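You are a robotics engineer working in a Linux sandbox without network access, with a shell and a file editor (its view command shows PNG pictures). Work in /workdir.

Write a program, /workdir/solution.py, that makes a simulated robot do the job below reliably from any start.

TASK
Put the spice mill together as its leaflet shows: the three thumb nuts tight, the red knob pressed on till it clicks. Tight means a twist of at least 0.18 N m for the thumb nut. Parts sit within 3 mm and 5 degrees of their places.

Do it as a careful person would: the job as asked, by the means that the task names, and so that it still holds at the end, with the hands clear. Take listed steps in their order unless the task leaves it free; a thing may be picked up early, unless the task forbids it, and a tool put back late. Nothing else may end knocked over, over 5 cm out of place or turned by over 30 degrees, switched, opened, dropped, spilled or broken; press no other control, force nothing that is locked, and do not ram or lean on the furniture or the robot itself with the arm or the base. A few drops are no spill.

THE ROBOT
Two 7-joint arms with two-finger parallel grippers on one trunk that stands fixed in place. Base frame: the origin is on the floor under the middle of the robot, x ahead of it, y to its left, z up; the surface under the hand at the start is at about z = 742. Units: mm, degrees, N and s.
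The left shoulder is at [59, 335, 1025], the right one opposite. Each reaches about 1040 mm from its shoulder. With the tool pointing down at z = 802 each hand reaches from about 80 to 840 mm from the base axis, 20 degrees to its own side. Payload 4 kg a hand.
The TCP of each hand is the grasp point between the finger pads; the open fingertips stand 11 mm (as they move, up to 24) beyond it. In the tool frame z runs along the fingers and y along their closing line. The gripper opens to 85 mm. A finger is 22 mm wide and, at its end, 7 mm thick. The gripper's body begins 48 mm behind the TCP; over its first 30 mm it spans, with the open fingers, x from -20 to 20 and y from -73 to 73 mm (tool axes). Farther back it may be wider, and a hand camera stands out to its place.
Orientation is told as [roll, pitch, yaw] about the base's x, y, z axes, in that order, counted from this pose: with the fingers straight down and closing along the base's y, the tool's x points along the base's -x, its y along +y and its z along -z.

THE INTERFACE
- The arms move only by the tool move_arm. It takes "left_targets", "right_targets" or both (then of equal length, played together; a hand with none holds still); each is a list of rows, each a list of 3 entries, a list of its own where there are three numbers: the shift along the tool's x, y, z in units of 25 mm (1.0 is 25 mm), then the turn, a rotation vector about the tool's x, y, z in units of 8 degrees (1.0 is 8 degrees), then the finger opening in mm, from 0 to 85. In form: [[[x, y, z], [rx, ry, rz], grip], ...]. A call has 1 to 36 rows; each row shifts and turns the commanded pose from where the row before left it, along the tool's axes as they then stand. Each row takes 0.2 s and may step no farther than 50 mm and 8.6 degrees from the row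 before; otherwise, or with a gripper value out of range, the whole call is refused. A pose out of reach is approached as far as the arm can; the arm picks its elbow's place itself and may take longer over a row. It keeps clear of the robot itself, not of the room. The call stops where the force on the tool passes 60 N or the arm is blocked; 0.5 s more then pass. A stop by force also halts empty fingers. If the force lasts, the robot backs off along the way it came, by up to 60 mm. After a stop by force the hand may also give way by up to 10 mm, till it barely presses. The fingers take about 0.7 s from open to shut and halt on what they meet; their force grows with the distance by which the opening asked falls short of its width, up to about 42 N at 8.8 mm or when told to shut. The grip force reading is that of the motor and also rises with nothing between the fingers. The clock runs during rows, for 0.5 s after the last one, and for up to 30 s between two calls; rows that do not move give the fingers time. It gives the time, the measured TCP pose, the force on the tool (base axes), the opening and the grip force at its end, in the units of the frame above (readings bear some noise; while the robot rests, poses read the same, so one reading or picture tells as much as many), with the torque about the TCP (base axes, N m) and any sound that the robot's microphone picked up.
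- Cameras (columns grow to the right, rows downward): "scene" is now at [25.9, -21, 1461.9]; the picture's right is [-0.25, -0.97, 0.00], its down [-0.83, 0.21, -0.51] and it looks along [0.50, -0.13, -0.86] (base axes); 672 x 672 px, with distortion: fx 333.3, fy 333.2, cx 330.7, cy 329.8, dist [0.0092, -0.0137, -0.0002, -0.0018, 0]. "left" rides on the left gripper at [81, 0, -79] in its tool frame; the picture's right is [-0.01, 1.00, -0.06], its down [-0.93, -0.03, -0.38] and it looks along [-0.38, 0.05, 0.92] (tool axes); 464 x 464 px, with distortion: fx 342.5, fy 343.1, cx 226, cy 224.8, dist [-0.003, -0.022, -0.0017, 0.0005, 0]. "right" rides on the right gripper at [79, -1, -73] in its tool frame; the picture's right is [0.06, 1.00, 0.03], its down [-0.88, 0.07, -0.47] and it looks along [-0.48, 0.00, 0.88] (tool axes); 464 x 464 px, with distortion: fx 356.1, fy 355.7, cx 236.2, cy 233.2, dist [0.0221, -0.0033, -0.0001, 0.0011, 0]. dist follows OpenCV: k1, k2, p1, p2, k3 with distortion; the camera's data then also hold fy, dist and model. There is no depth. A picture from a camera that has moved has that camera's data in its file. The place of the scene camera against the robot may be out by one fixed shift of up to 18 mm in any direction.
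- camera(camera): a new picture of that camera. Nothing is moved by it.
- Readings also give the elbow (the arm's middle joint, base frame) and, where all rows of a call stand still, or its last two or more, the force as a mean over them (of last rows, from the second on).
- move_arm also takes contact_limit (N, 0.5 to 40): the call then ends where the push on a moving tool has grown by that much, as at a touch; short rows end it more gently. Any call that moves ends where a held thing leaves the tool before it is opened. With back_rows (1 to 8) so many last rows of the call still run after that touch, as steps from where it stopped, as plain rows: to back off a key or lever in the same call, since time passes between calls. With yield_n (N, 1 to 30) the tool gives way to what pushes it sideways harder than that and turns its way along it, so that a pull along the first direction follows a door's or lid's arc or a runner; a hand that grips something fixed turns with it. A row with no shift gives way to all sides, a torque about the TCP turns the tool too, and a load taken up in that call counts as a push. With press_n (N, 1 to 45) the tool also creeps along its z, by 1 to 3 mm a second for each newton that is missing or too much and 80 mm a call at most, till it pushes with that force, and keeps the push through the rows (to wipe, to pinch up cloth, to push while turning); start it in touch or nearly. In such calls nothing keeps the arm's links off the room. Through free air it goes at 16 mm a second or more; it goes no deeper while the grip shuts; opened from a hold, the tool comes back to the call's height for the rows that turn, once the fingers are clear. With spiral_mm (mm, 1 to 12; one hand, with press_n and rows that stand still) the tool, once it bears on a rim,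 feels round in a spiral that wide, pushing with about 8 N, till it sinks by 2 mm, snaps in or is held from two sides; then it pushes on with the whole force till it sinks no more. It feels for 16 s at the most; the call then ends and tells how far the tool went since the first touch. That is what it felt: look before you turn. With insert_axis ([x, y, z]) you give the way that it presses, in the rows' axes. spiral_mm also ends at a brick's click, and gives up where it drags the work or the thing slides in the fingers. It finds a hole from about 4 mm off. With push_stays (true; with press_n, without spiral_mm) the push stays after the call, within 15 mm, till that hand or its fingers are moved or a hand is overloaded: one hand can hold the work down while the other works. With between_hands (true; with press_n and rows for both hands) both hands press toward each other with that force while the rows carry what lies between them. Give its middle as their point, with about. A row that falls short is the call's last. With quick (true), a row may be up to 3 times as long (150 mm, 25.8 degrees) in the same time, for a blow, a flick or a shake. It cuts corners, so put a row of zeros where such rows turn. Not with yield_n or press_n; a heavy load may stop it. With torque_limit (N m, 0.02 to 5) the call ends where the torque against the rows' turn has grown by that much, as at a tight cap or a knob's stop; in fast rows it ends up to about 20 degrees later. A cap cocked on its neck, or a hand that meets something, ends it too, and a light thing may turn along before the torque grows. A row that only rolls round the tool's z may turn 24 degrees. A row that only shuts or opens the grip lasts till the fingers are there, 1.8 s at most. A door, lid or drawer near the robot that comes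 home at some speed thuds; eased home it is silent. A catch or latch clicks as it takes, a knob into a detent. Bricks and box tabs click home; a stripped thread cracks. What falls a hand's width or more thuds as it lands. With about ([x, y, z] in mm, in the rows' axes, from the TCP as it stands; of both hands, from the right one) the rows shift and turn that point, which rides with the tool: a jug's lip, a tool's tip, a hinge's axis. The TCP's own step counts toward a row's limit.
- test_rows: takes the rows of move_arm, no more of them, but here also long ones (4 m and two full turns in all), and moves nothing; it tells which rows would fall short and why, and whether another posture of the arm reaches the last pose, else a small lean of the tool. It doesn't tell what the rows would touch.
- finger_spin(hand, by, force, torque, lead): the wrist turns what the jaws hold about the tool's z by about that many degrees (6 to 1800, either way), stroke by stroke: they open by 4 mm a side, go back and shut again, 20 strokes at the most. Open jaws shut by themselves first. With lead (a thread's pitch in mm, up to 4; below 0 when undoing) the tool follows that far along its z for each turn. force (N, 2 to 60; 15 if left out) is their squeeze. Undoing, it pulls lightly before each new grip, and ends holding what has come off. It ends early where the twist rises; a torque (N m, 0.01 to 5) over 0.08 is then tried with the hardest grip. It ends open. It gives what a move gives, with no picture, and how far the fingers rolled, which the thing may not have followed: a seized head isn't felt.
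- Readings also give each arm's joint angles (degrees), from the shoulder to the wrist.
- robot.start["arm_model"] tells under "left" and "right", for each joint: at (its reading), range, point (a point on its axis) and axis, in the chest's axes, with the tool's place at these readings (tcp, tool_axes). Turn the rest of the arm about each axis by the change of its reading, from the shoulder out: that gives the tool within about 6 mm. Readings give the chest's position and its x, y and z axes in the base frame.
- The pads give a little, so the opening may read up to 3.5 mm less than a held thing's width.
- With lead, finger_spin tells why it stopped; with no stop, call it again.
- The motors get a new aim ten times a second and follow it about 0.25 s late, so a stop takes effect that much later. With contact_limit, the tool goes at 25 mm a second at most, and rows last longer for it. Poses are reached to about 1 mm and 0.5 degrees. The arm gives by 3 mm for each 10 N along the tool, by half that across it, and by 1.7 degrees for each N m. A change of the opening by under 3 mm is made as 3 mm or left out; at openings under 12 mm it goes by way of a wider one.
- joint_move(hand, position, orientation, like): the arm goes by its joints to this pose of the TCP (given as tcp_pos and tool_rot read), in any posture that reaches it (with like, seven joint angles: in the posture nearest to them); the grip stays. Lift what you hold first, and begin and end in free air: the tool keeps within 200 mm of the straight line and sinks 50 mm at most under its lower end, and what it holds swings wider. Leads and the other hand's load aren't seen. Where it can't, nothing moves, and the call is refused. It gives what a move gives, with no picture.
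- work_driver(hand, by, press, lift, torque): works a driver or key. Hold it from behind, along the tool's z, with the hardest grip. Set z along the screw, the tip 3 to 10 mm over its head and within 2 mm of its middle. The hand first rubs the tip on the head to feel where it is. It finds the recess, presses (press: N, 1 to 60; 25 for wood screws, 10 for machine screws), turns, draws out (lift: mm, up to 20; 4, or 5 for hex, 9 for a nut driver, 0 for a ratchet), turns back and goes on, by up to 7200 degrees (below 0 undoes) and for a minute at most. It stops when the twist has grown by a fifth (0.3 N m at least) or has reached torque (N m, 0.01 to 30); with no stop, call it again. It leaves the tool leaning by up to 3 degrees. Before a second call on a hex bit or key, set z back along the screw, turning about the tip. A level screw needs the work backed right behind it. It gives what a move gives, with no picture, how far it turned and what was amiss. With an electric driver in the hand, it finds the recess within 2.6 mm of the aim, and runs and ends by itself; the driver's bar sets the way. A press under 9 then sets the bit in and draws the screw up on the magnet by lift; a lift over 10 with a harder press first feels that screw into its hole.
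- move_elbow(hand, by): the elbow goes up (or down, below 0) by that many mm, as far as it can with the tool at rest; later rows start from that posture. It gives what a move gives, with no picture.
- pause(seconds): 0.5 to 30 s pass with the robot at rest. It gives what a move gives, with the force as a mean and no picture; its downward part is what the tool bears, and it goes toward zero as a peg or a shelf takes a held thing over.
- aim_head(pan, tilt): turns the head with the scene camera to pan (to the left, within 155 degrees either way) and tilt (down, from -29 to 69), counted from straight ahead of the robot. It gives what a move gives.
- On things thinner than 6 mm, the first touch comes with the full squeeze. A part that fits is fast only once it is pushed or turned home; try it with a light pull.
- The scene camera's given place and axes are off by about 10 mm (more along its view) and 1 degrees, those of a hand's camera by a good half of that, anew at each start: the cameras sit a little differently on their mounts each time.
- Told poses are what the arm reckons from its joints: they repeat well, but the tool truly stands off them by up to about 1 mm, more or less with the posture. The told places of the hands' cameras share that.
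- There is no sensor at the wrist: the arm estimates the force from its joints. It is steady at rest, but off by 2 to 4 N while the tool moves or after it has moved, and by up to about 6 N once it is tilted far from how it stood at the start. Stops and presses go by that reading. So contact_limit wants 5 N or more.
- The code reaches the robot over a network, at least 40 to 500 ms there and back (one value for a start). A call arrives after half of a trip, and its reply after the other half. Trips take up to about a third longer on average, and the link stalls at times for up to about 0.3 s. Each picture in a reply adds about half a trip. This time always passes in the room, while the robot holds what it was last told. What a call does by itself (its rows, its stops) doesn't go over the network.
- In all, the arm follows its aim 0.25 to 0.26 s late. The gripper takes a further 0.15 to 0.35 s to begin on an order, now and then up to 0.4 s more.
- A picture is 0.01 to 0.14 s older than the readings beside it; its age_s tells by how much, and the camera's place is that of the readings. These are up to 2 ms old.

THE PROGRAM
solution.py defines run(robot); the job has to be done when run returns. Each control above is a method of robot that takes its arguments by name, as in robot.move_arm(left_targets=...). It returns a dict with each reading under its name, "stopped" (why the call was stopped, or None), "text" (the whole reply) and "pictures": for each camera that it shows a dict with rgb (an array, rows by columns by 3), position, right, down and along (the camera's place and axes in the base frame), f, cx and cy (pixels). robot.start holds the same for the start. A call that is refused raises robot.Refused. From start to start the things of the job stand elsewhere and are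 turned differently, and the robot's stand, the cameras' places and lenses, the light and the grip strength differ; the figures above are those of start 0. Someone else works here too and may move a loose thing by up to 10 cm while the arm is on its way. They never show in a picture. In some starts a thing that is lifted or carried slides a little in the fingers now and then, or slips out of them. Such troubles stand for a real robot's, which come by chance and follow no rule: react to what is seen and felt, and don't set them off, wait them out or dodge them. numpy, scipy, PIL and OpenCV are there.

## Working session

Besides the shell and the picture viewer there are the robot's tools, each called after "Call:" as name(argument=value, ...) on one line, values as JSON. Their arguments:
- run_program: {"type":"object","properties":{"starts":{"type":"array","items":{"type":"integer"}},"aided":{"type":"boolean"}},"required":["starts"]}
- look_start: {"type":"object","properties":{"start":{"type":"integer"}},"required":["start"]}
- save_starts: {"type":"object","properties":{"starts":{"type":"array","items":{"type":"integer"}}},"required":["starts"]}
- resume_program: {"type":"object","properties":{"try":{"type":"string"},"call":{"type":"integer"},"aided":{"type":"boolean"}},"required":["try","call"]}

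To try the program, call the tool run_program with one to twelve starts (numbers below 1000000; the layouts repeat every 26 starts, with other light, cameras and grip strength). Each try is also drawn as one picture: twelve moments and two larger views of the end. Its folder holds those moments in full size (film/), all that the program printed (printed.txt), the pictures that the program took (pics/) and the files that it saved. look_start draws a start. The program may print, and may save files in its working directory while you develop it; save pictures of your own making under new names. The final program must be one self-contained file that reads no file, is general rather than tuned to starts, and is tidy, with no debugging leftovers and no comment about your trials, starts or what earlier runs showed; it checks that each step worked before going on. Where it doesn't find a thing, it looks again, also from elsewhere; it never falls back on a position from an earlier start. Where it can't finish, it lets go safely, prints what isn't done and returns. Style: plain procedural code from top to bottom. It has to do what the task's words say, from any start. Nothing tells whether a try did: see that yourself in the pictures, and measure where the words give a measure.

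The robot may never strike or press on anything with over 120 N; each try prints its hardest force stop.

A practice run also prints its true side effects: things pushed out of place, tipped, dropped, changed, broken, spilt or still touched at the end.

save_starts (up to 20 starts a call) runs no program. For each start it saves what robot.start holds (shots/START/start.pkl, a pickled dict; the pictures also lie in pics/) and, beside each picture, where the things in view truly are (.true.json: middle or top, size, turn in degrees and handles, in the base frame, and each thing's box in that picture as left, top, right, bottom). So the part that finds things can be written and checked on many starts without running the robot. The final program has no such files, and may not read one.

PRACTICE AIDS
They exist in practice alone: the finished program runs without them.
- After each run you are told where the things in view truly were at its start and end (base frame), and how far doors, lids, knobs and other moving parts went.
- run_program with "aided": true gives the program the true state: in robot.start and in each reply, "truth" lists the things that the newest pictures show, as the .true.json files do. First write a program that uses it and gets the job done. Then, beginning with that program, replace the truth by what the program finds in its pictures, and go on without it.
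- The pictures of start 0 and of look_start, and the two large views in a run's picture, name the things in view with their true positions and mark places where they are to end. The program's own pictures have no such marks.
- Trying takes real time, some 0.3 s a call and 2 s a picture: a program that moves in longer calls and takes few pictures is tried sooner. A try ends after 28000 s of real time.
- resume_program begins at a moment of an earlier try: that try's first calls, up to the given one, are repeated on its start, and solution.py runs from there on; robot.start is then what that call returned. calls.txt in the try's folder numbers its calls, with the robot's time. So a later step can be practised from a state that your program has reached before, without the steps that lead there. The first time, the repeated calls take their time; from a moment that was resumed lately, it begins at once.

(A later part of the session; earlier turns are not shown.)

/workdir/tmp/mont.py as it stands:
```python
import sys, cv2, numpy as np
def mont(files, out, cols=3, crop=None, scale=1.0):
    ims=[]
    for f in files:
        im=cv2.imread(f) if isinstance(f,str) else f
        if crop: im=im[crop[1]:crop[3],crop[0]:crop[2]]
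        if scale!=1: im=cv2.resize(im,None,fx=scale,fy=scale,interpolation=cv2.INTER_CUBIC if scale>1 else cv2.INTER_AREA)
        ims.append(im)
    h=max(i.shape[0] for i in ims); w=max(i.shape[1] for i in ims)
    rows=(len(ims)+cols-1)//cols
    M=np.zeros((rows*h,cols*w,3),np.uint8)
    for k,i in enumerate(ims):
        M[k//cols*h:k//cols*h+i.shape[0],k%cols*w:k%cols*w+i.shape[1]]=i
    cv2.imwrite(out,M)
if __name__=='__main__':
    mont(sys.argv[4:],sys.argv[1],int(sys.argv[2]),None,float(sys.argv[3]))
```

Call:
run_program(starts=[0,3,6,2,4,8,9,11], aided=true)

```text
start 0: the program ran to its end; ended at 1434 s after 619 calls; force stops 0; side effects: none; picture: runs/027_start0/film.png
truly, at the start (base frame, mm): spice mill body middle [662.0, -45.0, 816.0], turned -82.0 degrees; mill drawer middle [559.0, 178.0, 758.0], turned -6.0 degrees; grinding ring middle [470.0, -278.0, 751.0], turned -78.0 degrees; grinding cone middle [726.0, 165.0, 756.0], turned 158.0 degrees; brass hopper middle [776.0, 0.0, 768.0], turned 109.0 degrees; spindle sleeve middle [636.0, 95.0, 761.0], turned 107.0 degrees; hopper cover middle [461.0, -14.0, 751.0], turned -44.0 degrees; crank middle [586.0, -216.0, 753.0], turned -121.0 degrees; thumb nut middle [604.0, -301.0, 749.0], turned 150.0 degrees; thumb nut middle [500.0, -156.0, 749.0], turned -10.0 degrees; thumb nut middle [573.0, -377.0, 749.0], turned -157.0 degrees; crank knob middle [720.0, 119.0, 754.0], turned -111.0 degrees; red napkin middle [702.0, 405.0, 767.0], its own corners [[750.0, 496.0, 743.0], [680.0, 435.0, 742.0], [686.0, 292.0, 742.0], [756.0, 444.0, 742.0]], 17% lying open
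truly, at the end (base frame, mm): spice mill body middle [587.0, -43.0, 816.0], turned -80.0 degrees; mill drawer middle [584.0, -43.0, 766.0], turned -80.0 degrees; brass hopper middle [596.0, -41.0, 828.0], turned 100.0 degrees; hopper cover middle [596.0, -41.0, 858.0], turned 176.0 degrees; crank middle [602.0, -79.0, 880.0], turned -81.0 degrees; thumb nut middle [608.0, -105.0, 813.0], turned 135.0 degrees; thumb nut middle [585.0, 22.0, 813.0], turned -38.0 degrees; thumb nut middle [596.0, -41.0, 885.0], turned -120.0 degrees; crank knob middle [608.0, -117.0, 893.0], turned -6.0 degrees; charcoal basket middle [422.0, -739.0, 767.0], turned -38.0 degrees; red napkin middle [702.0, 405.0, 767.0], its own corners [[750.0, 496.0, 743.0], [680.0, 435.0, 742.0], [686.0, 292.0, 742.0], [756.0, 444.0, 742.0]], 17% lying open; pepper skewer middle [630.0, -702.0, 756.0], turned -89.0 degrees; mince skewer middle [630.0, -750.0, 756.0], turned -89.0 degrees; oblong plate middle [630.0, -750.0, 745.0], turned -89.0 degrees; chicken skewer middle [631.0, -798.0, 756.0], turned -89.0 degrees
Setback: the ring is no longer where it was
The mill is put together: the three nuts are tight and the knob has clicked.

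start 3: the program ran to its end; ended at 1422 s after 594 calls; force stops 0; side effects: none; picture: runs/027_start3/film.png
truly, at the start (base frame, mm): spice mill body middle [518.0, 89.0, 816.0], turned 4.0 degrees; mill drawer middle [504.0, 333.0, 754.0], turned 71.0 degrees; grinding ring middle [546.0, -121.0, 745.0], turned 72.0 degrees; grinding cone middle [551.0, 201.0, 751.0], turned -172.0 degrees; brass hopper middle [733.0, -67.0, 764.0], turned 54.0 degrees; spindle sleeve middle [772.0, 78.0, 757.0], turned -73.0 degrees; hopper cover middle [754.0, 170.0, 746.0], turned 97.0 degrees; crank middle [605.0, -58.0, 747.0], turned 121.0 degrees; thumb nut middle [781.0, -246.0, 743.0], turned 105.0 degrees; thumb nut middle [631.0, -202.0, 743.0], turned 64.0 degrees; thumb nut middle [601.0, 354.0, 743.0], turned -172.0 degrees; crank knob middle [769.0, 276.0, 749.0], turned 40.0 degrees
truly, at the end (base frame, mm): spice mill body middle [518.0, 89.0, 816.0], turned 4.0 degrees; mill drawer middle [518.0, 86.0, 762.0], turned 4.0 degrees; brass hopper middle [517.0, 100.0, 828.0], turned 4.0 degrees; hopper cover middle [516.0, 100.0, 861.0], turned 9.0 degrees; crank middle [558.0, 101.0, 883.0], turned 1.0 degrees; thumb nut middle [517.0, 99.0, 890.0], turned 46.0 degrees; thumb nut middle [586.0, 104.0, 812.0], turned -113.0 degrees; thumb nut middle [448.0, 95.0, 812.0], turned -112.0 degrees; crank knob middle [599.0, 101.0, 898.0], turned 16.0 degrees; red napkin middle [660.0, 528.0, 761.0], its own corners [[696.0, 625.0, 738.0], [634.0, 555.0, 737.0], [659.0, 414.0, 737.0], [709.0, 574.0, 737.0]], 17% lying open; charcoal basket middle [553.0, -718.0, 760.0], turned -76.0 degrees; pepper skewer middle [726.0, -609.0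, 751.0], turned -62.0 degrees; mince skewer middle [749.0, -652.0, 751.0], turned -62.0 degrees; oblong plate middle [749.0, -652.0, 739.0], turned -62.0 degrees; chicken skewer middle [771.0, -694.0, 751.0], turned -62.0 degrees
Setback: the ring is no longer where it was
The mill is put together: the three nuts are tight and the knob has clicked.

start 6: the program ran to its end; ended at 1276 s after 496 calls; force stops 0; side effects: none; picture: runs/027_start6/film.png
truly, at the start (base frame, mm): spice mill body middle [630.0, -9.0, 813.0], turned -86.0 degrees; mill drawer middle [363.0, 261.0, 752.0], turned -134.0 degrees; grinding ring middle [510.0, 24.0, 744.0], turned -45.0 degrees; grinding cone middle [544.0, 211.0, 750.0], turned 52.0 degrees; brass hopper middle [742.0, -271.0, 763.0], turned -70.0 degrees; spindle sleeve middle [722.0, 164.0, 755.0], turned 116.0 degrees; hopper cover middle [650.0, 271.0, 744.0], turned -133.0 degrees; crank middle [753.0, 36.0, 746.0], turned -78.0 degrees; thumb nut middle [741.0, -120.0, 742.0], turned -77.0 degrees; thumb nut middle [479.0, 101.0, 742.0], turned 160.0 degrees; thumb nut middle [512.0, -46.0, 742.0], turned -39.0 degrees; crank knob middle [627.0, 191.0, 747.0], turned 146.0 degrees; red napkin middle [648.0, 442.0, 759.0], its own corners [[685.0, 539.0, 736.0], [622.0, 469.0, 735.0], [647.0, 328.0, 735.0], [698.0, 488.0, 735.0]], 17% lying open
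truly, at the end (base frame, mm): spice mill body middle [630.0, -95.0, 813.0], turned -88.0 degrees; mill drawer middle [627.0, -95.0, 760.0], turned -88.0 degrees; grinding ring middle [640.0, -95.0, 807.0], turned 60.0 degrees; grinding cone middle [641.0, -94.0, 813.0], turned 136.0 degrees; brass hopper middle [640.0, -95.0, 826.0], turned -88.0 degrees; spindle sleeve middle [640.0, -95.0, 849.0], turned 135.0 degrees; hopper cover middle [650.0, 271.0, 744.0], turned -133.0 degrees; crank middle [753.0, 36.0, 746.0], turned -78.0 degrees; thumb nut middle [741.0, -120.0, 742.0], turned -77.0 degrees; thumb nut middle [639.0, -26.0, 810.0], turned -104.0 degrees; thumb nut middle [642.0, -163.0, 810.0], turned -136.0 degrees; crank knob middle [627.0, 191.0, 747.0], turned 146.0 degrees; red napkin middle [648.0, 442.0, 759.0], its own corners [[685.0, 539.0, 736.0], [622.0, 469.0, 735.0], [647.0, 328.0, 735.0], [698.0, 488.0, 735.0]], 17% lying open; charcoal basket middle [520.0, -769.0, 760.0], turned -84.0 degrees; pepper skewer middle [711.0, -692.0, 750.0], turned -86.0 degrees; mince skewer middle [697.0, -733.0, 750.0], turned -84.0 degrees
Setback: the body is not in the fingers
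Setback: the nut is out of sight
Setback: the nut is out of sight
Setback: the nut is out of sight
Setback: the nut is out of sight
Setback: the nut is out of sight
Setback: the nut is out of sight
Setback: the nut is out of sight
Stopped at screwing the second nut on: it went wrong too often. Not done: screwing the second nut on, fitting the cover, fitting the crank, screwing the top nut on, pressing the knob on, checking that the top nut is still tight

start 2: the program ran to its end; ended at 1493 s after 577 calls; force stops 0; side effects: none; picture: runs/027_start2/film.png
truly, at the start (base frame, mm): spice mill body middle [484.0, 118.0, 813.0], turned -4.0 degrees; mill drawer middle [616.0, 307.0, 749.0], turned 81.0 degrees; grinding ring middle [753.0, -245.0, 740.0], turned 74.0 degrees; grinding cone middle [653.0, 95.0, 747.0], turned -151.0 degrees; brass hopper middle [567.0, -223.0, 760.0], turned -172.0 degrees; spindle sleeve middle [825.0, 60.0, 752.0], turned 70.0 degrees; hopper cover middle [706.0, -36.0, 741.0], turned -29.0 degrees; crank middle [732.0, 198.0, 742.0], turned -44.0 degrees; thumb nut middle [607.0, -59.0, 738.0], turned 50.0 degrees; thumb nut middle [640.0, -93.0, 738.0], turned 49.0 degrees; thumb nut middle [516.0, -84.0, 738.0], turned -39.0 degrees; crank knob middle [714.0, 322.0, 743.0], turned -143.0 degrees
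truly, at the end (base frame, mm): spice mill body middle [484.0, 119.0, 813.0], turned -4.0 degrees; mill drawer middle [485.0, 116.0, 757.0], turned -4.0 degrees; brass hopper middle [486.0, 130.0, 826.0], turned 176.0 degrees; hopper cover middle [486.0, 129.0, 859.0], turned 12.0 degrees; crank middle [526.0, 125.0, 883.0], turned -7.0 degrees; thumb nut middle [556.0, 124.0, 809.0], turned -112.0 degrees; thumb nut middle [485.0, 129.0, 889.0], turned -35.0 degrees; thumb nut middle [414.0, 135.0, 809.0], turned 147.0 degrees; crank knob middle [569.0, 120.0, 897.0], turned -7.0 degrees; charcoal basket middle [464.0, -713.0, 756.0], turned -82.0 degrees; red napkin middle [710.0, 494.0, 755.0], its own corners [[755.0, 587.0, 732.0], [687.0, 523.0, 731.0], [700.0, 380.0, 731.0], [763.0, 535.0, 731.0]], 17% lying open; pepper skewer middle [680.0, -615.0, 744.0], turned -95.0 degrees; mince skewer middle [676.0, -663.0, 744.0], turned -95.0 degrees; oblong plate middle [676.0, -663.0, 734.0], turned -95.0 degrees; chicken skewer middle [672.0, -711.0, 744.0], turned -95.0 degrees
The mill is put together: the three nuts are tight and the knob has clicked.

start 4: the program ran to its end; ended at 1663 s after 643 calls; force stops 0; side effects: none; picture: runs/027_start4/film.png
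truly, at the start (base frame, mm): spice mill body middle [477.0, -76.0, 820.0], turned -176.0 degrees; mill drawer middle [439.0, 53.0, 763.0], turned 101.0 degrees; grinding ring middle [535.0, -357.0, 755.0], turned 141.0 degrees; grinding cone middle [717.0, 125.0, 761.0], turned 7.0 degrees; brass hopper middle [622.0, -362.0, 773.0], turned 60.0 degrees; spindle sleeve middle [656.0, -219.0, 766.0], turned 116.0 degrees; hopper cover middle [572.0, 164.0, 756.0], turned 155.0 degrees; crank middle [448.0, -292.0, 757.0], turned -155.0 degrees; thumb nut middle [729.0, -128.0, 754.0], turned -94.0 degrees; thumb nut middle [505.0, -194.0, 754.0], turned -49.0 degrees; thumb nut middle [599.0, -149.0, 754.0], turned -128.0 degrees; crank knob middle [475.0, 151.0, 758.0], turned -69.0 degrees; red napkin middle [648.0, 316.0, 772.0], its own corners [[695.0, 409.0, 748.0], [625.0, 346.0, 747.0], [635.0, 203.0, 747.0], [702.0, 357.0, 747.0]], 17% lying open
truly, at the end (base frame, mm): spice mill body middle [477.0, -77.0, 820.0], turned -177.0 degrees; mill drawer middle [476.0, -74.0, 771.0], turned -177.0 degrees; brass hopper middle [476.0, -87.0, 831.0], turned -177.0 degrees; hopper cover middle [477.0, -86.0, 861.0], turned 169.0 degrees; crank middle [440.0, -87.0, 882.0], turned -179.0 degrees; thumb nut middle [477.0, -86.0, 887.0], turned -69.0 degrees; thumb nut middle [414.0, -90.0, 817.0], turned -131.0 degrees; thumb nut middle [540.0, -83.0, 817.0], turned -122.0 degrees; crank knob middle [402.0, -88.0, 895.0], turned 137.0 degrees; red napkin middle [648.0, 316.0, 772.0], its own corners [[695.0, 409.0, 748.0], [625.0, 346.0, 747.0], [635.0, 203.0, 747.0], [702.0, 357.0, 747.0]], 17% lying open; charcoal basket middle [388.0, -818.0, 772.0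], turned -62.0 degrees; pepper skewer middle [620.0, -816.0, 761.0], turned -99.0 degrees
Setback: the left hand did not get where it should: out of reach
Setback: row 1 steps farther than a row can; nothing moved
The mill is put together: the three nuts are tight and the knob has clicked.

start 8: the program ran to its end; ended at 1616 s after 675 calls; force stops 0; side effects: none; picture: runs/027_start8/film.png
truly, at the start (base frame, mm): spice mill body middle [688.0, -131.0, 830.0], turned -96.0 degrees; mill drawer middle [462.0, 1.0, 766.0], turned 107.0 degrees; grinding ring middle [819.0, 184.0, 758.0], turned -97.0 degrees; grinding cone middle [509.0, 172.0, 764.0], turned 30.0 degrees; brass hopper middle [767.0, -358.0, 778.0], turned -87.0 degrees; spindle sleeve middle [655.0, 159.0, 770.0], turned 92.0 degrees; hopper cover middle [537.0, -118.0, 758.0], turned 81.0 degrees; crank middle [610.0, -285.0, 760.0], turned -10.0 degrees; thumb nut middle [452.0, -115.0, 756.0], turned 158.0 degrees; thumb nut middle [612.0, -329.0, 756.0], turned -95.0 degrees; thumb nut middle [671.0, -509.0, 756.0], turned 133.0 degrees; crank knob middle [666.0, 69.0, 761.0], turned 122.0 degrees
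truly, at the end (base frame, mm): spice mill body middle [651.0, -150.0, 830.0], turned -98.0 degrees; mill drawer middle [648.0, -150.0, 775.0], turned -98.0 degrees; brass hopper middle [662.0, -152.0, 844.0], turned -98.0 degrees; hopper cover middle [661.0, -152.0, 877.0], turned 159.0 degrees; crank middle [655.0, -193.0, 901.0], turned -100.0 degrees; thumb nut middle [672.0, -81.0, 827.0], turned 117.0 degrees; thumb nut middle [651.0, -222.0, 827.0], turned -54.0 degrees; thumb nut middle [661.0, -152.0, 907.0], turned -9.0 degrees; crank knob middle [647.0, -235.0, 915.0], turned -69.0 degrees; red napkin middle [733.0, 340.0, 773.0], its own corners [[780.0, 432.0, 750.0], [710.0, 370.0, 749.0], [719.0, 227.0, 749.0], [787.0, 380.0, 749.0]], 17% lying open; charcoal basket middle [452.0, -820.0, 774.0], turned -78.0 degrees; pepper skewer middle [659.0, -793.0, 762.0], turned -87.0 degrees
Setback: the cone is no longer where it was
Setback: the nut does not get tight
The mill is put together: the three nuts are tight and the knob has clicked.

start 9: the program ran to its end; ended at 385 s after 210 calls; force stops 0; side effects: none; picture: runs/027_start9/film.png
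truly, at the start (base frame, mm): spice mill body middle [693.0, 35.0, 825.0], turned -98.0 degrees; mill drawer middle [820.0, 15.0, 763.0], turned 174.0 degrees; grinding ring middle [450.0, 337.0, 755.0], turned -35.0 degrees; grinding cone middle [633.0, 209.0, 761.0], turned 106.0 degrees; brass hopper middle [703.0, -313.0, 774.0], turned 138.0 degrees; spindle sleeve middle [515.0, 227.0, 766.0], turned -29.0 degrees; hopper cover middle [574.0, 278.0, 755.0], turned 83.0 degrees; crank middle [641.0, -208.0, 757.0], turned 40.0 degrees; thumb nut middle [590.0, -81.0, 753.0], turned 58.0 degrees; thumb nut middle [566.0, -295.0, 753.0], turned -109.0 degrees; thumb nut middle [827.0, -211.0, 753.0], turned -70.0 degrees; crank knob middle [549.0, 117.0, 758.0], turned -1.0 degrees; red napkin middle [693.0, 465.0, 770.0], its own corners [[730.0, 562.0, 747.0], [668.0, 492.0, 746.0], [692.0, 351.0, 746.0], [743.0, 511.0, 746.0]], 17% lying open
truly, at the end (base frame, mm): spice mill body middle [601.0, 56.0, 825.0], turned -97.0 degrees; mill drawer middle [820.0, 15.0, 763.0], turned 174.0 degrees; grinding ring middle [450.0, 337.0, 755.0], turned -35.0 degrees; grinding cone middle [633.0, 209.0, 761.0], turned 106.0 degrees; brass hopper middle [703.0, -313.0, 774.0], turned 138.0 degrees; spindle sleeve middle [515.0, 227.0, 766.0], turned -29.0 degrees; hopper cover middle [574.0, 278.0, 755.0], turned 83.0 degrees; crank middle [641.0, -208.0, 757.0], turned 40.0 degrees; thumb nut middle [590.0, -81.0, 753.0], turned 58.0 degrees; thumb nut middle [566.0, -295.0, 753.0], turned -109.0 degrees; thumb nut middle [751.0, -198.0, 753.0], turned 6.0 degrees; crank knob middle [515.0, -126.0, 763.0], turned 89.0 degrees; charcoal basket middle [555.0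, -709.0, 770.0], turned -65.0 degrees; red napkin middle [693.0, 465.0, 770.0], its own corners [[730.0, 562.0, 747.0], [668.0, 492.0, 746.0], [692.0, 351.0, 746.0], [743.0, 511.0, 746.0]], 17% lying open; pepper skewer middle [747.0, -696.0, 760.0], turned -34.0 degrees
Setback: the body is not in the fingers
Stopped at putting the drawer in: the drawer cannot be held the way it has to go on. Not done: putting the drawer in, fitting the ring, fitting the cone, fitting the sleeve, fitting the hopper, screwing the first nut on, screwing the second nut on, fitting the cover, fitting the crank, screwing the top nut on, pressing the knob on, checking that the top nut is still tight

start 11: the program ran to its end; ended at 1595 s after 683 calls; force stops 0; side effects: none; picture: runs/027_start11/film.png
truly, at the start (base frame, mm): spice mill body middle [583.0, -21.0, 817.0], turned 176.0 degrees; mill drawer middle [422.0, 75.0, 755.0], turned -34.0 degrees; grinding ring middle [632.0, 294.0, 747.0], turned 141.0 degrees; grinding cone middle [632.0, 107.0, 753.0], turned 176.0 degrees; brass hopper middle [678.0, -278.0, 766.0], turned 96.0 degrees; spindle sleeve middle [690.0, 174.0, 758.0], turned -116.0 degrees; hopper cover middle [721.0, 120.0, 748.0], turned -152.0 degrees; crank middle [450.0, -208.0, 749.0], turned 176.0 degrees; thumb nut middle [740.0, 38.0, 745.0], turned 144.0 degrees; thumb nut middle [761.0, -117.0, 745.0], turned 59.0 degrees; thumb nut middle [506.0, -149.0, 745.0], turned 115.0 degrees; crank knob middle [579.0, 222.0, 750.0], turned 29.0 degrees; red napkin middle [726.0, 398.0, 762.0], its own corners [[780.0, 487.0, 739.0], [706.0, 429.0, 738.0], [705.0, 286.0, 738.0], [783.0, 435.0, 738.0]], 17% lying open
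truly, at the end (base frame, mm): spice mill body middle [583.0, -21.0, 817.0], turned 176.0 degrees; mill drawer middle [584.0, -18.0, 763.0], turned 176.0 degrees; brass hopper middle [582.0, -31.0, 830.0], turned 176.0 degrees; hopper cover middle [583.0, -31.0, 861.0], turned -155.0 degrees; crank middle [543.0, -27.0, 884.0], turned 173.0 degrees; thumb nut middle [514.0, -26.0, 814.0], turned -28.0 degrees; thumb nut middle [583.0, -31.0, 890.0], turned -178.0 degrees; thumb nut middle [651.0, -36.0, 814.0], turned -66.0 degrees; crank knob middle [501.0, -22.0, 898.0], turned 67.0 degrees; pepper skewer middle [592.0, -737.0, 752.0], turned -104.0 degrees; mince skewer middle [565.0, -766.0, 752.0], turned -94.0 degrees; red napkin middle [726.0, 398.0, 762.0], its own corners [[780.0, 487.0, 739.0], [706.0, 429.0, 738.0], [705.0, 286.0, 738.0], [783.0, 435.0, 738.0]], 17% lying open; charcoal basket middle [384.0, -771.0, 761.0], turned -94.0 degrees; oblong plate middle [565.0, -766.0, 741.0], turned -94.0 degrees; chicken skewer middle [562.0, -814.0, 752.0], turned -94.0 degrees
Setback: the drawer does not go in
Setback: the right hand did not get where it should: stopped in row 8 (right hand): the held thing left the tool; the commanded pose is now the measured one
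Setback: the left hand did not get where it should: stopped in row 14 (left hand): the held thing left the tool; the commanded pose is now the measured one
The mill is put together: the three nuts are tight and the knob has clicked.
```

```bash
cd /workdir && for s in 0 3 2 4 8 11; do echo == $s; grep END runs/027_start$s/log.txt | cut -c10- | tr '\n' ';' | sed 's/END//g; s/  */ /g'; echo; done; echo; grep -v "  fit\|   hold" runs/027_start9/log.txt | cut -c1-220 | tail -30
```

```text
== 0
 mill drawer [ -0.5 -13.1 25.3] 0.0 0; brass hopper [-0.4 -0.5 89.4] -180.0 0; hopper cover [ -0.4 -0.5 120.4] -104.0 0; crank [ 39.3 -1.2 143.1] -1.0 0; thumb nut [66.9 0.2 73.9] -145.0 0; thumb nut [-66.5 -0.4 73.9] 42.0 0; thumb nut [ -0.4 -0.5 148.3] -40.0 0; crank knob [ 79.1 -1.9 156.6] 74.0 0;
== 3
 mill drawer [ -0.2 -12.9 24.7] 0.0 0; brass hopper [-0.2 0.7 88.6] 0.0 0; hopper cover [ -1.2 0.8 120.6] 5.0 0; crank [ 39.5 -1.1 141.9] -3.0 0; thumb nut [ -0.3 -0.3 148.7] 42.0 0; thumb nut [66.7 -0.1 73.1] -117.0 0; thumb nut [-67.2 0.5 73.1] -116.0 0; crank knob [ 79.1 -3.9 156.4] 12.0 0;
== 2
 mill drawer [ 1.1 -12.7 24.4] 0.0 0; brass hopper [ 1.2 0.4 89.2] -180.0 0; hopper cover [ 1.2 -0.5 120.2] 16.0 0; crank [ 39. -1.6 142.7] -3.0 0; thumb nut [67.1 -0.6 73.2] -108.0 0; thumb nut [ 0.3 -0.6 148.4] -31.0 0; thumb nut [-66.6 0.4 73.2] 151.0 0; crank knob [ 79.6 -3.5 155.9] -3.0 0;
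== 4
 mill drawer [ 0.9 -13.2 25.2] 0.0 0; brass hopper [ 1.6 0.5 88.6] 0.0 0; hopper cover [ 0.5 -0.5 120.3] -14.0 0; crank [ 39.6 -1.5 142.5] -2.0 0; thumb nut [ 0.5 -0.5 147.8] 108.0 0; thumb nut [67.2 0.2 73.8] 46.0 0; thumb nut [-66.2 -0.2 73.8] 55.0 0; crank knob [ 79.8 -2.5 156.3] -46.0 0;
== 8
 mill drawer [ 0.4 -12.8 25.4] 0.0 0; brass hopper [ 0.4 0.5 90.1] 0.0 0; hopper cover [ 0.6 -0.5 121.1] -103.0 0; crank [ 39.4 -0.7 143.6] -2.0 0; thumb nut [-66.8 0.5 74.2] -145.0 0; thumb nut [66.8 -0.6 74.2] 44.0 0; thumb nut [ 0.6 -0.5 149.2] 89.0 0; crank knob [ 79.4 -2.6 156.7] 29.0 0;
== 11
 mill drawer [ -0.8 -13. 24.4] 0.0 0; brass hopper [ 0.3 -0.2 89.7] 0.0 0; hopper cover [ -0.7 -0.3 119.9] 29.0 0; crank [ 38.5 -1.4 142.3] -3.0 0; thumb nut [66.8 -0.4 74.1] 156.0 0; thumb nut [ -0.7 -0.3 148.2] 6.0 0; thumb nut [-67.1 -0. 74.1] 118.0 0; crank knob [ 79.7 -3.5 156. ] -109.0 0;

  35   55    > joint_move {'hand': 'left', 'position': [480.0, 520.0, 1022.0], 'orientation': [0.0, 0.0, 180.0], 'like': [-23.72212389963999, 21.889876372272244, 0.0, 83.58150962461576, 0.0, 74.52861404124712, 23.7221238
  49   84    > move_elbow {'hand': 'right', 'by': 18.764685263498905}  [1.5, 1.4, 1.0]
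  56   96    > move_elbow {'hand': 'right', 'by': 35.387137349691784}  [0.9, 0.9, 2.0]
  62  112    > move_elbow {'hand': 'left', 'by': 21.08143643212702}  [0.1, -0.5, -1.7]
  67  120 checkpoint 01
  67  120 DONE take_stock
  70  147    > move_elbow {'hand': 'right', 'by': 28.555124465441622}  [-1.1, -0.8, 0.1]
  92  186    > move_arm {} stopped in row 26 (left hand): the held thing left the tool; the commanded pose is now the measured one [1.2, -0.3, -0.4]
  92  192 PRINT Setback: the body is not in the fingers
 100  202 finds [(0.59, [602.0, 56.0, 825.0], 0), (0.51, [622.0, 53.0, 825.0], 0)]
 108  220 inspect body 0.57 0.0 true [-0.8 -0.3  0.2] tilt 0
 108  220 checkpoint 02
 108  220 DONE make_room
 206  377 PRINT Stopped at putting the drawer in: the drawer cannot be held the way it has to go on. Not done: putting the drawer in, fitting the ring, fitting the cone, fitting the sleeve, fitting the hopper, screwing t
 210  384 END mill drawer [ 13.5 204.1  17.3] -89.0 0
 210  384 END grinding ring [-250.8 -187.2    9.6] 62.0 0
 210  384 END grinding cone [-149.9    2.6   15.4] -157.0 0
 210  384 END brass hopper [340.6 130.7  27.9] -125.0 0
 210  384 END spindle sleeve [-153.3 -112.2   20.2] 68.0 0
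 210  384 END hopper cover [-208.9  -61.8    9.6] -180.0 0
 210  384 END crank [247.6  59.2  11.5] 137.0 0
 210  384 END thumb nut [132.2  -4.4   7.7] 155.0 0
 210  384 END thumb nut [339.5  -2.3   7.7] -12.0 0
 210  384 END thumb nut [225.1 163.1   7.7] 103.0 0
 210  384 END crank knob [184.  -70.8  17.3] -174.0 0
```

```bash
cd /workdir && grep -n "fit\|PRINT" runs/027_start9/log.txt | cut -c1-170 | tail -42; grep -n "body" runs/027_start9/joints.txt | cut -c1-220 | head
```

```text
37: 124  248   fit 21 measure_hold nut 0.52 [0.13 0.04 0.22] [ 0.1  -0.37  0.  ] true [0.  0.8 0.1] tilt 0
39: 129  260   fit 22 look_at nut 0.61 [ 0.55 -0.14  0.02] [-0.  0. -0.] true [0.5 0.5 0.6] tilt 0
40: 129  260   fit 23 look_at nut 0.61 [ 0.02 -0.    0.05] [-0.  0. -0.] true [0.4 0.5 0.6] tilt 0
41: 132  263   fit 24 look_at nut 0.62 [ 0.46 -0.01 -0.01] [-0.  0.  0.] true [0.8 0.6 0.6] tilt 0
42: 132  263   fit 25 look_at nut 0.63 [0.2  0.01 0.17] [-0. -0. -0.] true [0.6 0.5 0.4] tilt 0
43: 138  271   fit 26 measure_hold nut 0.57 [ 0.29  0.05 -0.  ] [-0. -0.  0.] true [0.5 0.5 0.5] tilt 0
44: 138  271   fit 27 measure_hold nut 0.58 [ 0.39 -0.04  0.75] [ 0.15  0.55 -0.  ] true [0.2 0.5 0.2] tilt 0
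46: 140  273   fit 28 measure_hold nut 0.56 [-0.01  0.02  0.  ] [ 0. -0. -0.] true [0.6 0.6 0.4] tilt 0
47: 140  273   fit 29 measure_hold nut 0.54 [ 0.16 -0.02 -0.08] [ 0.   -0.97 -0.  ] true [1.1 0.6 1.1] tilt 0
49: 145  284   fit 30 look_at nut 0.60 [ 0.05 -0.41  0.01] [-0.  0. -0.] true [-0.1  0.6  0.7] tilt 0
50: 145  284   fit 31 look_at nut 0.60 [ 0.   -0.03  0.03] [-0.  0. -0.] true [-0.1  0.6  0.6] tilt 0
51: 148  288   fit 32 look_at nut 0.62 [-0.01 -0.06 -0.03] [-0.  0.  0.] true [-0.   0.7  0.7] tilt 0
52: 148  288   fit 33 look_at nut 0.64 [-0.01  0.02 -0.03] [-0.  0.  0.] true [-0.   0.7  0.7] tilt 0
53: 152  294   fit 34 measure_hold nut 0.60 [-0.07 -0.09  0.  ] [-0. -0. -0.] true [0.2 0.8 0.2] tilt 0
54: 152  294   fit 35 measure_hold nut 0.61 [ 0.29 -0.07  0.64] [0.14 0.53 0.  ] true [-0.2  0.9 -0.5] tilt 0
56: 154  296   fit 36 measure_hold nut 0.58 [-0.03 -0.    0.  ] [-0. -0.  0.] true [0.1 0.6 0.3] tilt 1
57: 154  296   fit 37 measure_hold nut 0.58 [ 0.22 -0.    0.09] [ 0.    0.11 -0.  ] true [0.2 0.6 0.2] tilt 1
59: 159  308   fit 38 look_at nut 0.63 [ 0.4  -0.11  0.03] [-0.  0. -0.] true [0.4 0.1 0.6] tilt 0
60: 159  308   fit 39 look_at nut 0.63 [ 0.02 -0.01  0.09] [-0.  0. -0.] true [0.4 0.1 0.5] tilt 0
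61: 162  311   fit 40 look_at nut 0.62 [ 0.34 -0.23 -0.03] [0. 0. 0.] true [0.  0.3 0.6] tilt 0
62: 162  311   fit 41 look_at nut 0.62 [-0.22  0.1  -0.26] [-0.  0.  0.] true [0.3 0.2 0.8] tilt 0
63: 166  317   fit 42 measure_hold nut 0.57 [ 0.06 -0.12  0.  ] [-0. -0.  0.] true [0.8 0.8 0.7] tilt 0
64: 166  317   fit 43 measure_hold nut 0.57 [ 0.3  -0.07  1.05] [ 0.21  0.76 -0.  ] true [0.3 1.  0. ] tilt 0
66: 168  319   fit 44 measure_hold nut 0.55 [-0.01  0.    0.  ] [-0. -0.  0.] true [-0.1  0.9  0.2] tilt 0
67: 168  319   fit 45 measure_hold nut 0.55 [0.4  0.02 0.04] [ 0.    0.31 -0.  ] true [-0.   0.9  0.2] tilt 0
69: 173  330   fit 46 look_at nut 0.61 [-0.17 -0.39  0.04] [-0.  0. -0.] true [0.2 0.6 0.6] tilt 0
70: 173  330   fit 47 look_at nut 0.61 [ 0.02 -0.02  0.1 ] [-0.  0. -0.] true [0.2 0.6 0.5] tilt 0
71: 176  334   fit 48 look_at nut 0.62 [ 0.25 -0.19 -0.02] [-0.  0.  0.] true [-0.1  0.8  0.6] tilt 0
72: 176  334   fit 49 look_at nut 0.62 [-0.15  0.09 -0.16] [-0.  0. -0.] true [0.1 0.7 0.7] tilt 0
73: 186  344   fit 50 measure_hold nut 0.53 [ 0.14 -0.58  0.  ] [ 0. -0.  0.] true [0.8 0.1 0.3] tilt 0
74: 186  344   fit 51 measure_hold nut 0.54 [ 0.21 -0.07  0.86] [ 0.15  0.55 -0.01] true [ 0.2  0.3 -0.7] tilt 0
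76: 188  347   fit 52 measure_hold nut 0.51 [ 0.02 -0.04  0.  ] [-0. -0. -0.] true [0.7 0.7 0.3] tilt 0
77: 188  347   fit 53 measure_hold nut 0.52 [0.42 0.03 0.48] [0.   0.21 0.  ] true [ 0.3  0.7 -0.3] tilt 0
79: 193  359   fit 54 look_at nut 0.63 [-0.08  0.04  0.03] [ 0.  0. -0.] true [0.1 0.2 0.6] tilt 0
80: 193  359   fit 55 look_at nut 0.64 [ 0.02 -0.01  0.07] [ 0.  0. -0.] true [0.1 0.2 0.6] tilt 0
81: 196  362   fit 56 look_at nut 0.61 [-0.01  0.36 -0.01] [0. 0. 0.] true [0.1 0.6 0.6] tilt 0
82: 196  362   fit 57 look_at nut 0.63 [-0.01  0.22 -0.03] [ 0.  0. -0.] true [0.1 0.4 0.6] tilt 0
83: 201  369   fit 58 measure_hold nut 0.56 [0.22 0.11 0.  ] [ 0. -0. -0.] true [ 0.9  0.2 -0.1] tilt 0
84: 201  369   fit 59 measure_hold nut 0.55 [ 0.17 -0.05  0.25] [-0.18 -0.69 -0.  ] true [1.6 0.  1.3] tilt 0
86: 203  371   fit 60 measure_hold nut 0.54 [-0.01  0.03  0.  ] [ 0.  0. -0.] true [0.2 0.1 0.3] tilt 0
87: 203  371   fit 61 measure_hold nut 0.52 [0.16 0.   0.27] [-0.   -0.65  0.  ] true [1.  0.1 1.6] tilt 0
89: 206  377 PRINT Stopped at putting the drawer in: the drawer cannot be held the way it has to go on. Not done: putting the drawer in, fitting the ring, fitting the con
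58:92 move_arm l [581  48 866] [   0   28 -158] [ 58  42  28  91   9  36 -67] off [ 17   2  28   2 -29  -7  23] 528 open 0.0 19.1 F [1.2, -0.3, -0.4] body [-0.5 -0.  46.5] tilt 0 yaw -97.0
```

```bash
cd /workdir && grep -n -B4 -A1 "body \[" runs/027_start9/joints.txt | cut -c1-220; echo; grep -n -B4 -A1 "body \[" runs/027_start6/joints.txt | cut -c1-220;  grep "left the tool" runs/027_start6/log.txt | cut -c1-200; echo; grep -B2 "body \[" runs/027_start[08]/joints.txt | cut -c1-220; grep -A3 "^ *9[12] " runs/027_start9/calls.txt | cut -c1-300 | head
```

```text
54-87 move_arm l [698  32 932] [   0   28 -158] [ 45  50  24  60   6  56 -57] off [ 10   0  24   2 -22  -4  12] 644 open 26.7 0.0 F [-0.3, -1.5, -0.5] 
55-88 move_arm l [697  31 887] [   0   28 -158] [ 46  52  24  64   6  50 -58] off [ 10   1  24   2 -24  -4  14] 633 open 26.7 0.0 F [-0.6, -0.9, 0.1] 
56-90 move_arm l [697  31 862] [   0   28 -158] [ 46  54  24  65   5  48 -60] off [ 10   1  24   2 -25  -4  15] 628 open 26.7 0.0 F [0.1, -1.3, 1.7] 
57-91 move_arm l [697  32 863] [   0   28 -158] [ 46  54  24  65   5  47 -59] off [ 10   1  24   2 -25  -4  15] 627 open 10.6 23.4 F [-0.9, -0.8, 1.2] 
58:92 move_arm l [581  48 866] [   0   28 -158] [ 58  42  28  91   9  36 -67] off [ 17   2  28   2 -29  -7  23] 528 open 0.0 19.1 F [1.2, -0.3, -0.4] body [-0.5 -0.  46.5] tilt 0 yaw -97.0
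59-93 move_arm l [581  48 866] [   0   28 -158] [ 58  42  28  91   9  36 -67] off [ 17   2  28   2 -29  -7  23] 528 open 9.9 0.1 F [0.9, -0.6, -0.9] 

61-98 move_arm r [638 -17 921] [   0   28 -101] [  6  46 -22  70 -10  51  64] off [-12   2 -22   0  20  -4 -12] 604 open 26.5 0.1 F [0.3, 1.4, 1.1] 
62-99 move_arm r [638 -16 875] [   0   28 -101] [  6  49 -22  74 -11  45  67] off [-12   2 -22   0  22  -4 -14] 590 open 26.5 0.0 F [-0.6, 0.8, 1.1] 
63-101 move_arm r [638 -16 850] [   0   28 -101] [  6  51 -22  75 -11  42  68] off [-12   2 -22   0  23  -5 -15] 585 open 26.5 0.0 F [0.4, 2.3, 0.9] 
64-102 move_arm r [638 -16 850] [   0   28 -101] [  6  51 -22  75 -11  42  68] off [-12   2 -22   0  23  -5 -15] 586 open 10.1 23.9 F [0.3, 2.1, 0.9] 
65:103 move_arm r [ 639 -130  854] [   0   28 -101] [ -8  49 -25  80 -11  44  79] off [-14   3 -25   0  25  -5 -17] 563 open 0.0 18.0 F [-0.6, 1.7, 0.3] body [ 10.  -15.1  51.8] tilt 0 yaw -88.0
66-104 move_arm r [ 639 -130  854] [   0   28 -101] [ -8  49 -25  80 -11  44  79] off [-14   3 -25   0  25  -5 -17] 563 open 10.1 0.0 F [-0.5, 1.9, 0.3] 
 103  221    > move_arm {} stopped in row 25 (right hand): the held thing left the tool; the commanded pose is now the measured one [-0.6, 1.7, 0.3]

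runs/027_start0/joints.txt-92 move_arm l [665 -44 852] [   0   28 -172] [ 50  53  20  68   6  42 -52] off [  9   0  20   2 -23  -4  14] 618 open 25.9 0.1 F [-0.9, -0.5, -0.4] 
runs/027_start0/joints.txt-93 move_arm l [665 -45 852] [   0   28 -172] [ 50  53  20  68   6  42 -53] off [  9   0  20   2 -23  -4  14] 620 open 9.5 42.2 F [0.0, -0.9, 0.2] 
runs/027_start0/joints.txt:94 move_arm l [587 -42 850] [   0   28 -172] [ 59  47  24  83   8  35 -59] off [ 13   1  24   2 -28  -6  20] 562 open 9.5 41.9 F [4.2, 0.7, 0.5] body [-15.8   0.8  29.9] tilt 0 yaw -80.0
runs/027_start0/joints.txt:95 move_arm l [587 -42 850] [   0   28 -172] [ 59  47  24  83   8  35 -59] off [ 13   1  24   2 -28  -6  20] 561 open 18.0 0.0 F [0.0, -0.5, 0.6] body [-15.8   0.8  29.9] tilt 0 yaw -80.0
--
runs/027_start8/joints.txt-98 move_arm r [ 692 -128  868] [  0  28 144] [ 42  50  25  72   8  47 -68] off [ 12   1  25   2 -25  -5  16] 602 open 27.2 0.0 F [-0.3, 0.9, -1.0] 
runs/027_start8/joints.txt-99 move_arm r [ 692 -128  868] [  0  28 144] [ 42  51  25  72   8  47 -68] off [ 12   1  25   2 -25  -5  16] 603 open 10.4 31.1 F [1.1, 2.5, -0.8] 
runs/027_start8/joints.txt:100 move_arm r [ 654 -146  868] [  0  28 144] [ 44  46  27  83   9  41 -69] off [ 15   1  27   2 -27  -6  20] 559 open 10.4 30.6 F [5.8, 4.1, -2.5] body [-18.2   5.4  33.5] tilt 0 yaw -98.0
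runs/027_start8/joints.txt:101 move_arm r [ 654 -146  868] [  0  28 144] [ 44  46  27  83   9  41 -69] off [ 15   1  27   2 -27  -6  20] 559 open 18.4 0.0 F [0.8, 1.5, -2.8] body [-18.3   5.3  33.5] tilt 0 yaw -98.0
91 186.2 s move_arm
92 191.8 s move_arm
93 193.0 s move_arm
94 195.3 s move_arm
95 197.6 s move_arm
```

```bash
cd /workdir && grep -n "gap\|askew\|PRINT\|DONE\| left " runs/027_start6/log.txt | cut -c1-170 | tail -62 | head -44; ls runs/027_start6 | grep gap_of | tail -5
```

```text
204: 352  812   fit 121 gap_of nut 0.62 [0.01 0.27 0.28] [-0.  0. -0.] true [0.5 0.9 0.5] tilt 0
205: 352  812    gap nut [0.01 0.27 0.38] 0.62
211: 362  887 DONE screw_on -67.0
231: 382  920    left 6.92
232: 387  925   fit 135 gap_of nut 0.65 [ 0.1  -0.01 -0.66] [-0.  0. -0.] true [1.3 0.9 0.3] tilt 0
233: 387  925    gap nut [-0.6  -0.01  7.24] 0.65
237: 390  930   fit 139 gap_of nut 0.69 [ 0.03  0.07 -0.53] [-0.  0. -0.] true [0.6 2.3 2.7] tilt 0
238: 390  930    gap nut [ 0.03 -0.63  5.27] 0.69
239: 397  968   fit 140 gap_of nut 0.70 [ 0.12  0.11 -0.  ] [-0.  0. -0.] true [0.5 0.8 0.3] tilt 0
240: 397  968    gap nut [0.12 0.81 6.7 ] 0.7
241: 402 1000   fit 141 gap_of nut 0.71 [ 0.05  0.09 -0.01] [-0.  0. -0.] true [0.6 0.9 0.1] tilt 0
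242: 402 1000    gap nut [0.05 0.79 4.89] 0.71
243: 410 1036   fit 142 gap_of nut 0.64 [ 0.15  0.06 -0.36] [-0.  0. -0.] true [0.5 0.9 0.7] tilt 0
244: 410 1036    gap nut [0.15 0.76 3.34] 0.64
245: 415 1069   fit 143 gap_of nut 0.60 [-0.03  0.    0.23] [-0.  0.  0.] true [0.7 0.9 0.5] tilt 0
246: 415 1069    gap nut [-0.03  0.7   1.53] 0.6
247: 420 1098   fit 144 gap_of nut 0.00 [0. 0. 0.] [0. 0. 0.] true [1.4 2.3 3. ] tilt 0
248: 420 1098    gap nut [-0.7 -0.7 -2. ] 0.0
249: 420 1098 PRINT Setback: the nut is out of sight
250: 423 1102   fit 145 gap_of nut 0.65 [ 0.21  0.05 -0.17] [-0.  0. -0.] true [1.2 2.3 3.2] tilt 0
251: 423 1102    gap nut [-0.49 -0.65 -2.17] 0.65
255: 426 1107   fit 149 gap_of nut 0.69 [ 0.06  0.08 -0.02] [-0.  0. -0.] true [0.8 2.5 3.4] tilt 0
256: 426 1107    gap nut [ 0.06 -0.62 -2.02] 0.69
257: 432 1126   fit 150 gap_of nut 0.00 [0. 0. 0.] [0. 0. 0.] true [1.6 2.6 3.4] tilt 0
258: 432 1126    gap nut [-0.7 -0.7 -2. ] 0.0
259: 432 1126 PRINT Setback: the nut is out of sight
260: 435 1130   fit 151 gap_of nut 0.68 [-0.03  0.07  0.04] [-0.  0.  0.] true [0.9 2.5 3. ] tilt 0
261: 435 1130    gap nut [-0.03 -0.63 -1.66] 0.68
265: 438 1135   fit 155 gap_of nut 0.68 [ 0.08  0.07 -0.12] [-0.  0. -0.] true [1.  2.6 3.1] tilt 0
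266: 438 1135    gap nut [ 0.08 -0.63 -1.82] 0.68
267: 445 1155   fit 156 gap_of nut 0.00 [0. 0. 0.] [0. 0. 0.] true [1.8 2.6 3.3] tilt 0
268: 445 1155    gap nut [-0.7 -0.7 -2. ] 0.0
269: 445 1155 PRINT Setback: the nut is out of sight
270: 448 1159   fit 157 gap_of nut 0.67 [ 0.16  0.06 -0.09] [-0.  0. -0.] true [1.  2.6 3.1] tilt 0
271: 448 1159    gap nut [ 0.16 -0.64 -1.79] 0.67
275: 451 1164   fit 161 gap_of nut 0.68 [0.15 0.1  0.15] [-0.  0. -0.] true [1.1 2.5 3.3] tilt 0
276: 451 1164    gap nut [ 0.15 -0.6  -1.85] 0.68
277: 454 1180   fit 162 gap_of nut 0.00 [0. 0. 0.] [0. 0. 0.] true [2.  2.6 3.4] tilt 0
278: 454 1180    gap nut [-0.7 -0.7 -2. ] 0.0
279: 454 1180 PRINT Setback: the nut is out of sight
280: 457 1184   fit 163 gap_of nut 0.68 [0.02 0.1  0.05] [-0.  0. -0.] true [1.3 2.5 3.4] tilt 0
281: 457 1184    gap nut [ 0.02 -0.6  -1.95] 0.68
285: 460 1189   fit 167 gap_of nut 0.66 [0.16 0.08 0.16] [-0.  0. -0.] true [1.3 2.7 3.5] tilt 0
286: 460 1189    gap nut [ 0.16 -0.62 -1.84] 0.66
f173_gap_of_nut.jpg
f174_gap_of_nut.jpg
f175_gap_of_nut.jpg
f179_gap_of_nut.jpg
f180_gap_of_nut.jpg
```

```bash
cd /workdir && sed -n '212,236p' runs/027_start6/log.txt | cut -c1-150 | grep -v "hold"; grep -E "^(38[89]|39[0-9]|41[6-9]) " runs/027_start6/joints.txt | cut -c1-200; ls runs/027_start6 | grep -E "f13[6-9]|f14[34]"; python3 tmp/mont.py tmp/m.png 4 0.8 runs/027_start6/f13[489]_* runs/027_start6/f14[34]_*
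```

```text
 364  891    > move_elbow {'hand': 'right', 'by': 20.605889292915663}  [-1.7, 0.1, 0.5]
 365  892   fit 122 look_at nut 0.65 [ 0.42  0.25 -0.04] [0. 0. 0.] true [0.4 1.2 1. ] tilt 0
 365  892   fit 123 look_at nut 0.66 [ 0.08 -0.01 -0.11] [0. 0. 0.] true [0.3 1.2 1.1] tilt 0
 368  896   fit 124 look_at nut 0.67 [-0.12 -0.03 -0.06] [0. 0. 0.] true [0.4 1.2 1.2] tilt 0
 368  896   fit 125 look_at nut 0.70 [ 0.17 -0.08 -0.24] [0. 0. 0.] true [0.2 1.3 1.4] tilt 0
 377  912   fit 132 measure body 0.36 [-0.13 -0.07  0.33] [-0.    0.   -0.16] true [0.8 0.5 0.6] tilt 0
 377  912   fit 133 measure body 0.33 [-0.02  0.06 -0.12] [ 0.    0.   -0.25] true [0.7 1.1 1.1] tilt 0
 377  912   fit 134 measure body 0.37 [-0.06  0.01  0.08] [-0.    0.    0.03] true [0.9 0.5 0.5] tilt 0
 381  916    > move_arm {'contact_limit': 6.0} stopped in row 8 (right hand): touch [-1.7, -0.3, 1.0]
 382  918    > move_arm {'contact_limit': 6.0} stopped in row 6 (right hand): touch [-1.5, -0.2, 1.3]
 382  920    left 6.92
 387  925   fit 135 gap_of nut 0.65 [ 0.1  -0.01 -0.66] [-0.  0. -0.] true [1.3 0.9 0.3] tilt 0
 387  925    gap nut [-0.6  -0.01  7.24] 0.65
 389  928   fit 136 measure body 0.34 [-0.02  0.03 -0.15] [ 0.   -0.    0.09] true [0.9 1.2 0.7] tilt 0
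 389  928   fit 137 measure body 0.33 [-0.1   0.01 -0.26] [-0.   -0.    0.14] true [1.  0.5 0.8] tilt 0
 389  928   fit 138 measure body 0.34 [-0.03  0.03 -0.33] [ 0.  0. -0.] true [0.9 1.2 1. ] tilt 0
388 move_arm r [ 642 -164  900] [  0   0 -88] [20 47  9 62 -7 71 80] off [ 4  0  9  1 -7  0  5] 634 open 85.3 0.1 F [-1.1, 0.1, 0.6] 
390 move_arm r [ 642 -164  900] [  0   0 -88] [20 47  9 62 -7 71 80] off [ 4  0  9  1 -7  0  5] 634 open 36.3 0.1 F [-1.1, 0.1, 0.6] 
391 move_arm r [ 643 -164  834] [  0   0 -88] [20 51 10 67 -9 63 82] off [ 4  0 10  1 -9  0  6] 619 open 36.3 0.0 F [0.1, 0.2, 1.9] nut [ 0.7  0.4 16.9] tilt 0 yaw -117.0
392 move_arm r [ 642 -165  834] [  0   0 -88] [20 51 10 67 -9 63 82] off [ 4  0 10  1 -9  0  6] 618 open 36.3 0.1 F [0.1, 0.7, 1.1] nut [ 1.9  0.9 17.5] tilt 0 yaw -117.0
393 move_arm r [ 642 -165  835] [  0   0 -88] [20 51 10 67 -9 63 82] off [ 4  0 10  1 -9  0  6] 619 open 36.3 0.2 F [0.1, 0.8, 1.1] nut [ 1.8  0.8 17.6] tilt 0 yaw -117.0
394 move_arm r [ 643 -164  834] [   0    0 -100] [ 24  52  16  67 -14  64  73] off [  7   0  16   1 -14   1  10] 620 open 26.5 17.3 F [-0.1, 0.0, 0.5] nut [ 1.   0.2 17.3] tilt 0 yaw -14.0
395 move_arm r [ 642 -165  834] [  0   0 -53] [  8  52 -18  66  16  64 101] off [ -9   1 -18   0  16   1  -9] 619 open 34.9 0.0 F [-0.8, 1.3, 1.8] nut [ 0.8  2.  18.2] tilt 0 yaw 112.0
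396 move_arm r [ 642 -164  835] [  0   0 -88] [19 51  6 67 -5 63 79] off [ 2  0  6  1 -5  0  4] 619 open 34.0 0.0 F [-0.9, 1.3, 1.4] nut [ 1.5  0.6 18.9] tilt 0 yaw 42.0
398 move_arm r [ 642 -165  836] [  0   0 -88] [19 51  6 67 -5 63 79] off [ 2  0  6  1 -5  0  4] 619 open 34.0 0.1 F [-0.3, 1.3, 1.3] nut [ 1.6  1.1 19.6] tilt 0 yaw 42.0
399 move_arm r [ 642 -164  836] [   0    0 -100] [ 22  51  12  67 -11  63  71] off [  5   0  12   1 -11   0   7] 619 open 26.5 17.9 F [-0.1, 0.4, 0.5] nut [ 1.2  0.6 20.6] tilt 0 yaw 146.0
416 move_arm r [ 642 -165  830] [  0   0 -88] [13 52 -6 67  5 62 73] off [-3  0 -6  0  5  0 -3] 618 open 34.4 0.0 F [-1.2, 0.6, 0.8] nut [ 1.6  0.9 19. ] tilt 0 yaw 164.0
417 move_arm r [ 642 -164  830] [   0    0 -100] [16 51  1 67 -2 62 65] off [ 0  0  1  1 -1  0  1] 618 open 26.5 17.6 F [0.3, 0.0, 0.4] nut [ 1.2  0.5 20.2] tilt 0 yaw -92.0
418 move_arm r [ 642 -165  831] [  0   0 -88] [12 52 -9 67  8 62 70] off [-5  0 -9  0  8  0 -5] 618 open 34.0 0.1 F [-0.4, 0.2, 0.8] nut [ 2.   0.9 20.6] tilt 0 yaw -132.0
419 move_arm r [ 642 -165  830] [  0   0 -88] [12 52 -9 67  8 62 70] off [-5  0 -9  0  8  0 -5] 618 open 34.0 0.0 F [-0.3, 0.2, 0.8] nut [ 1.8  1.  20.3] tilt 0 yaw -132.0
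f136_measure_body.jpg
f137_measure_body.jpg
f138_measure_body.jpg
f139_gap_of_nut.jpg
f143_gap_of_nut.jpg
f144_gap_of_nut.jpg
```

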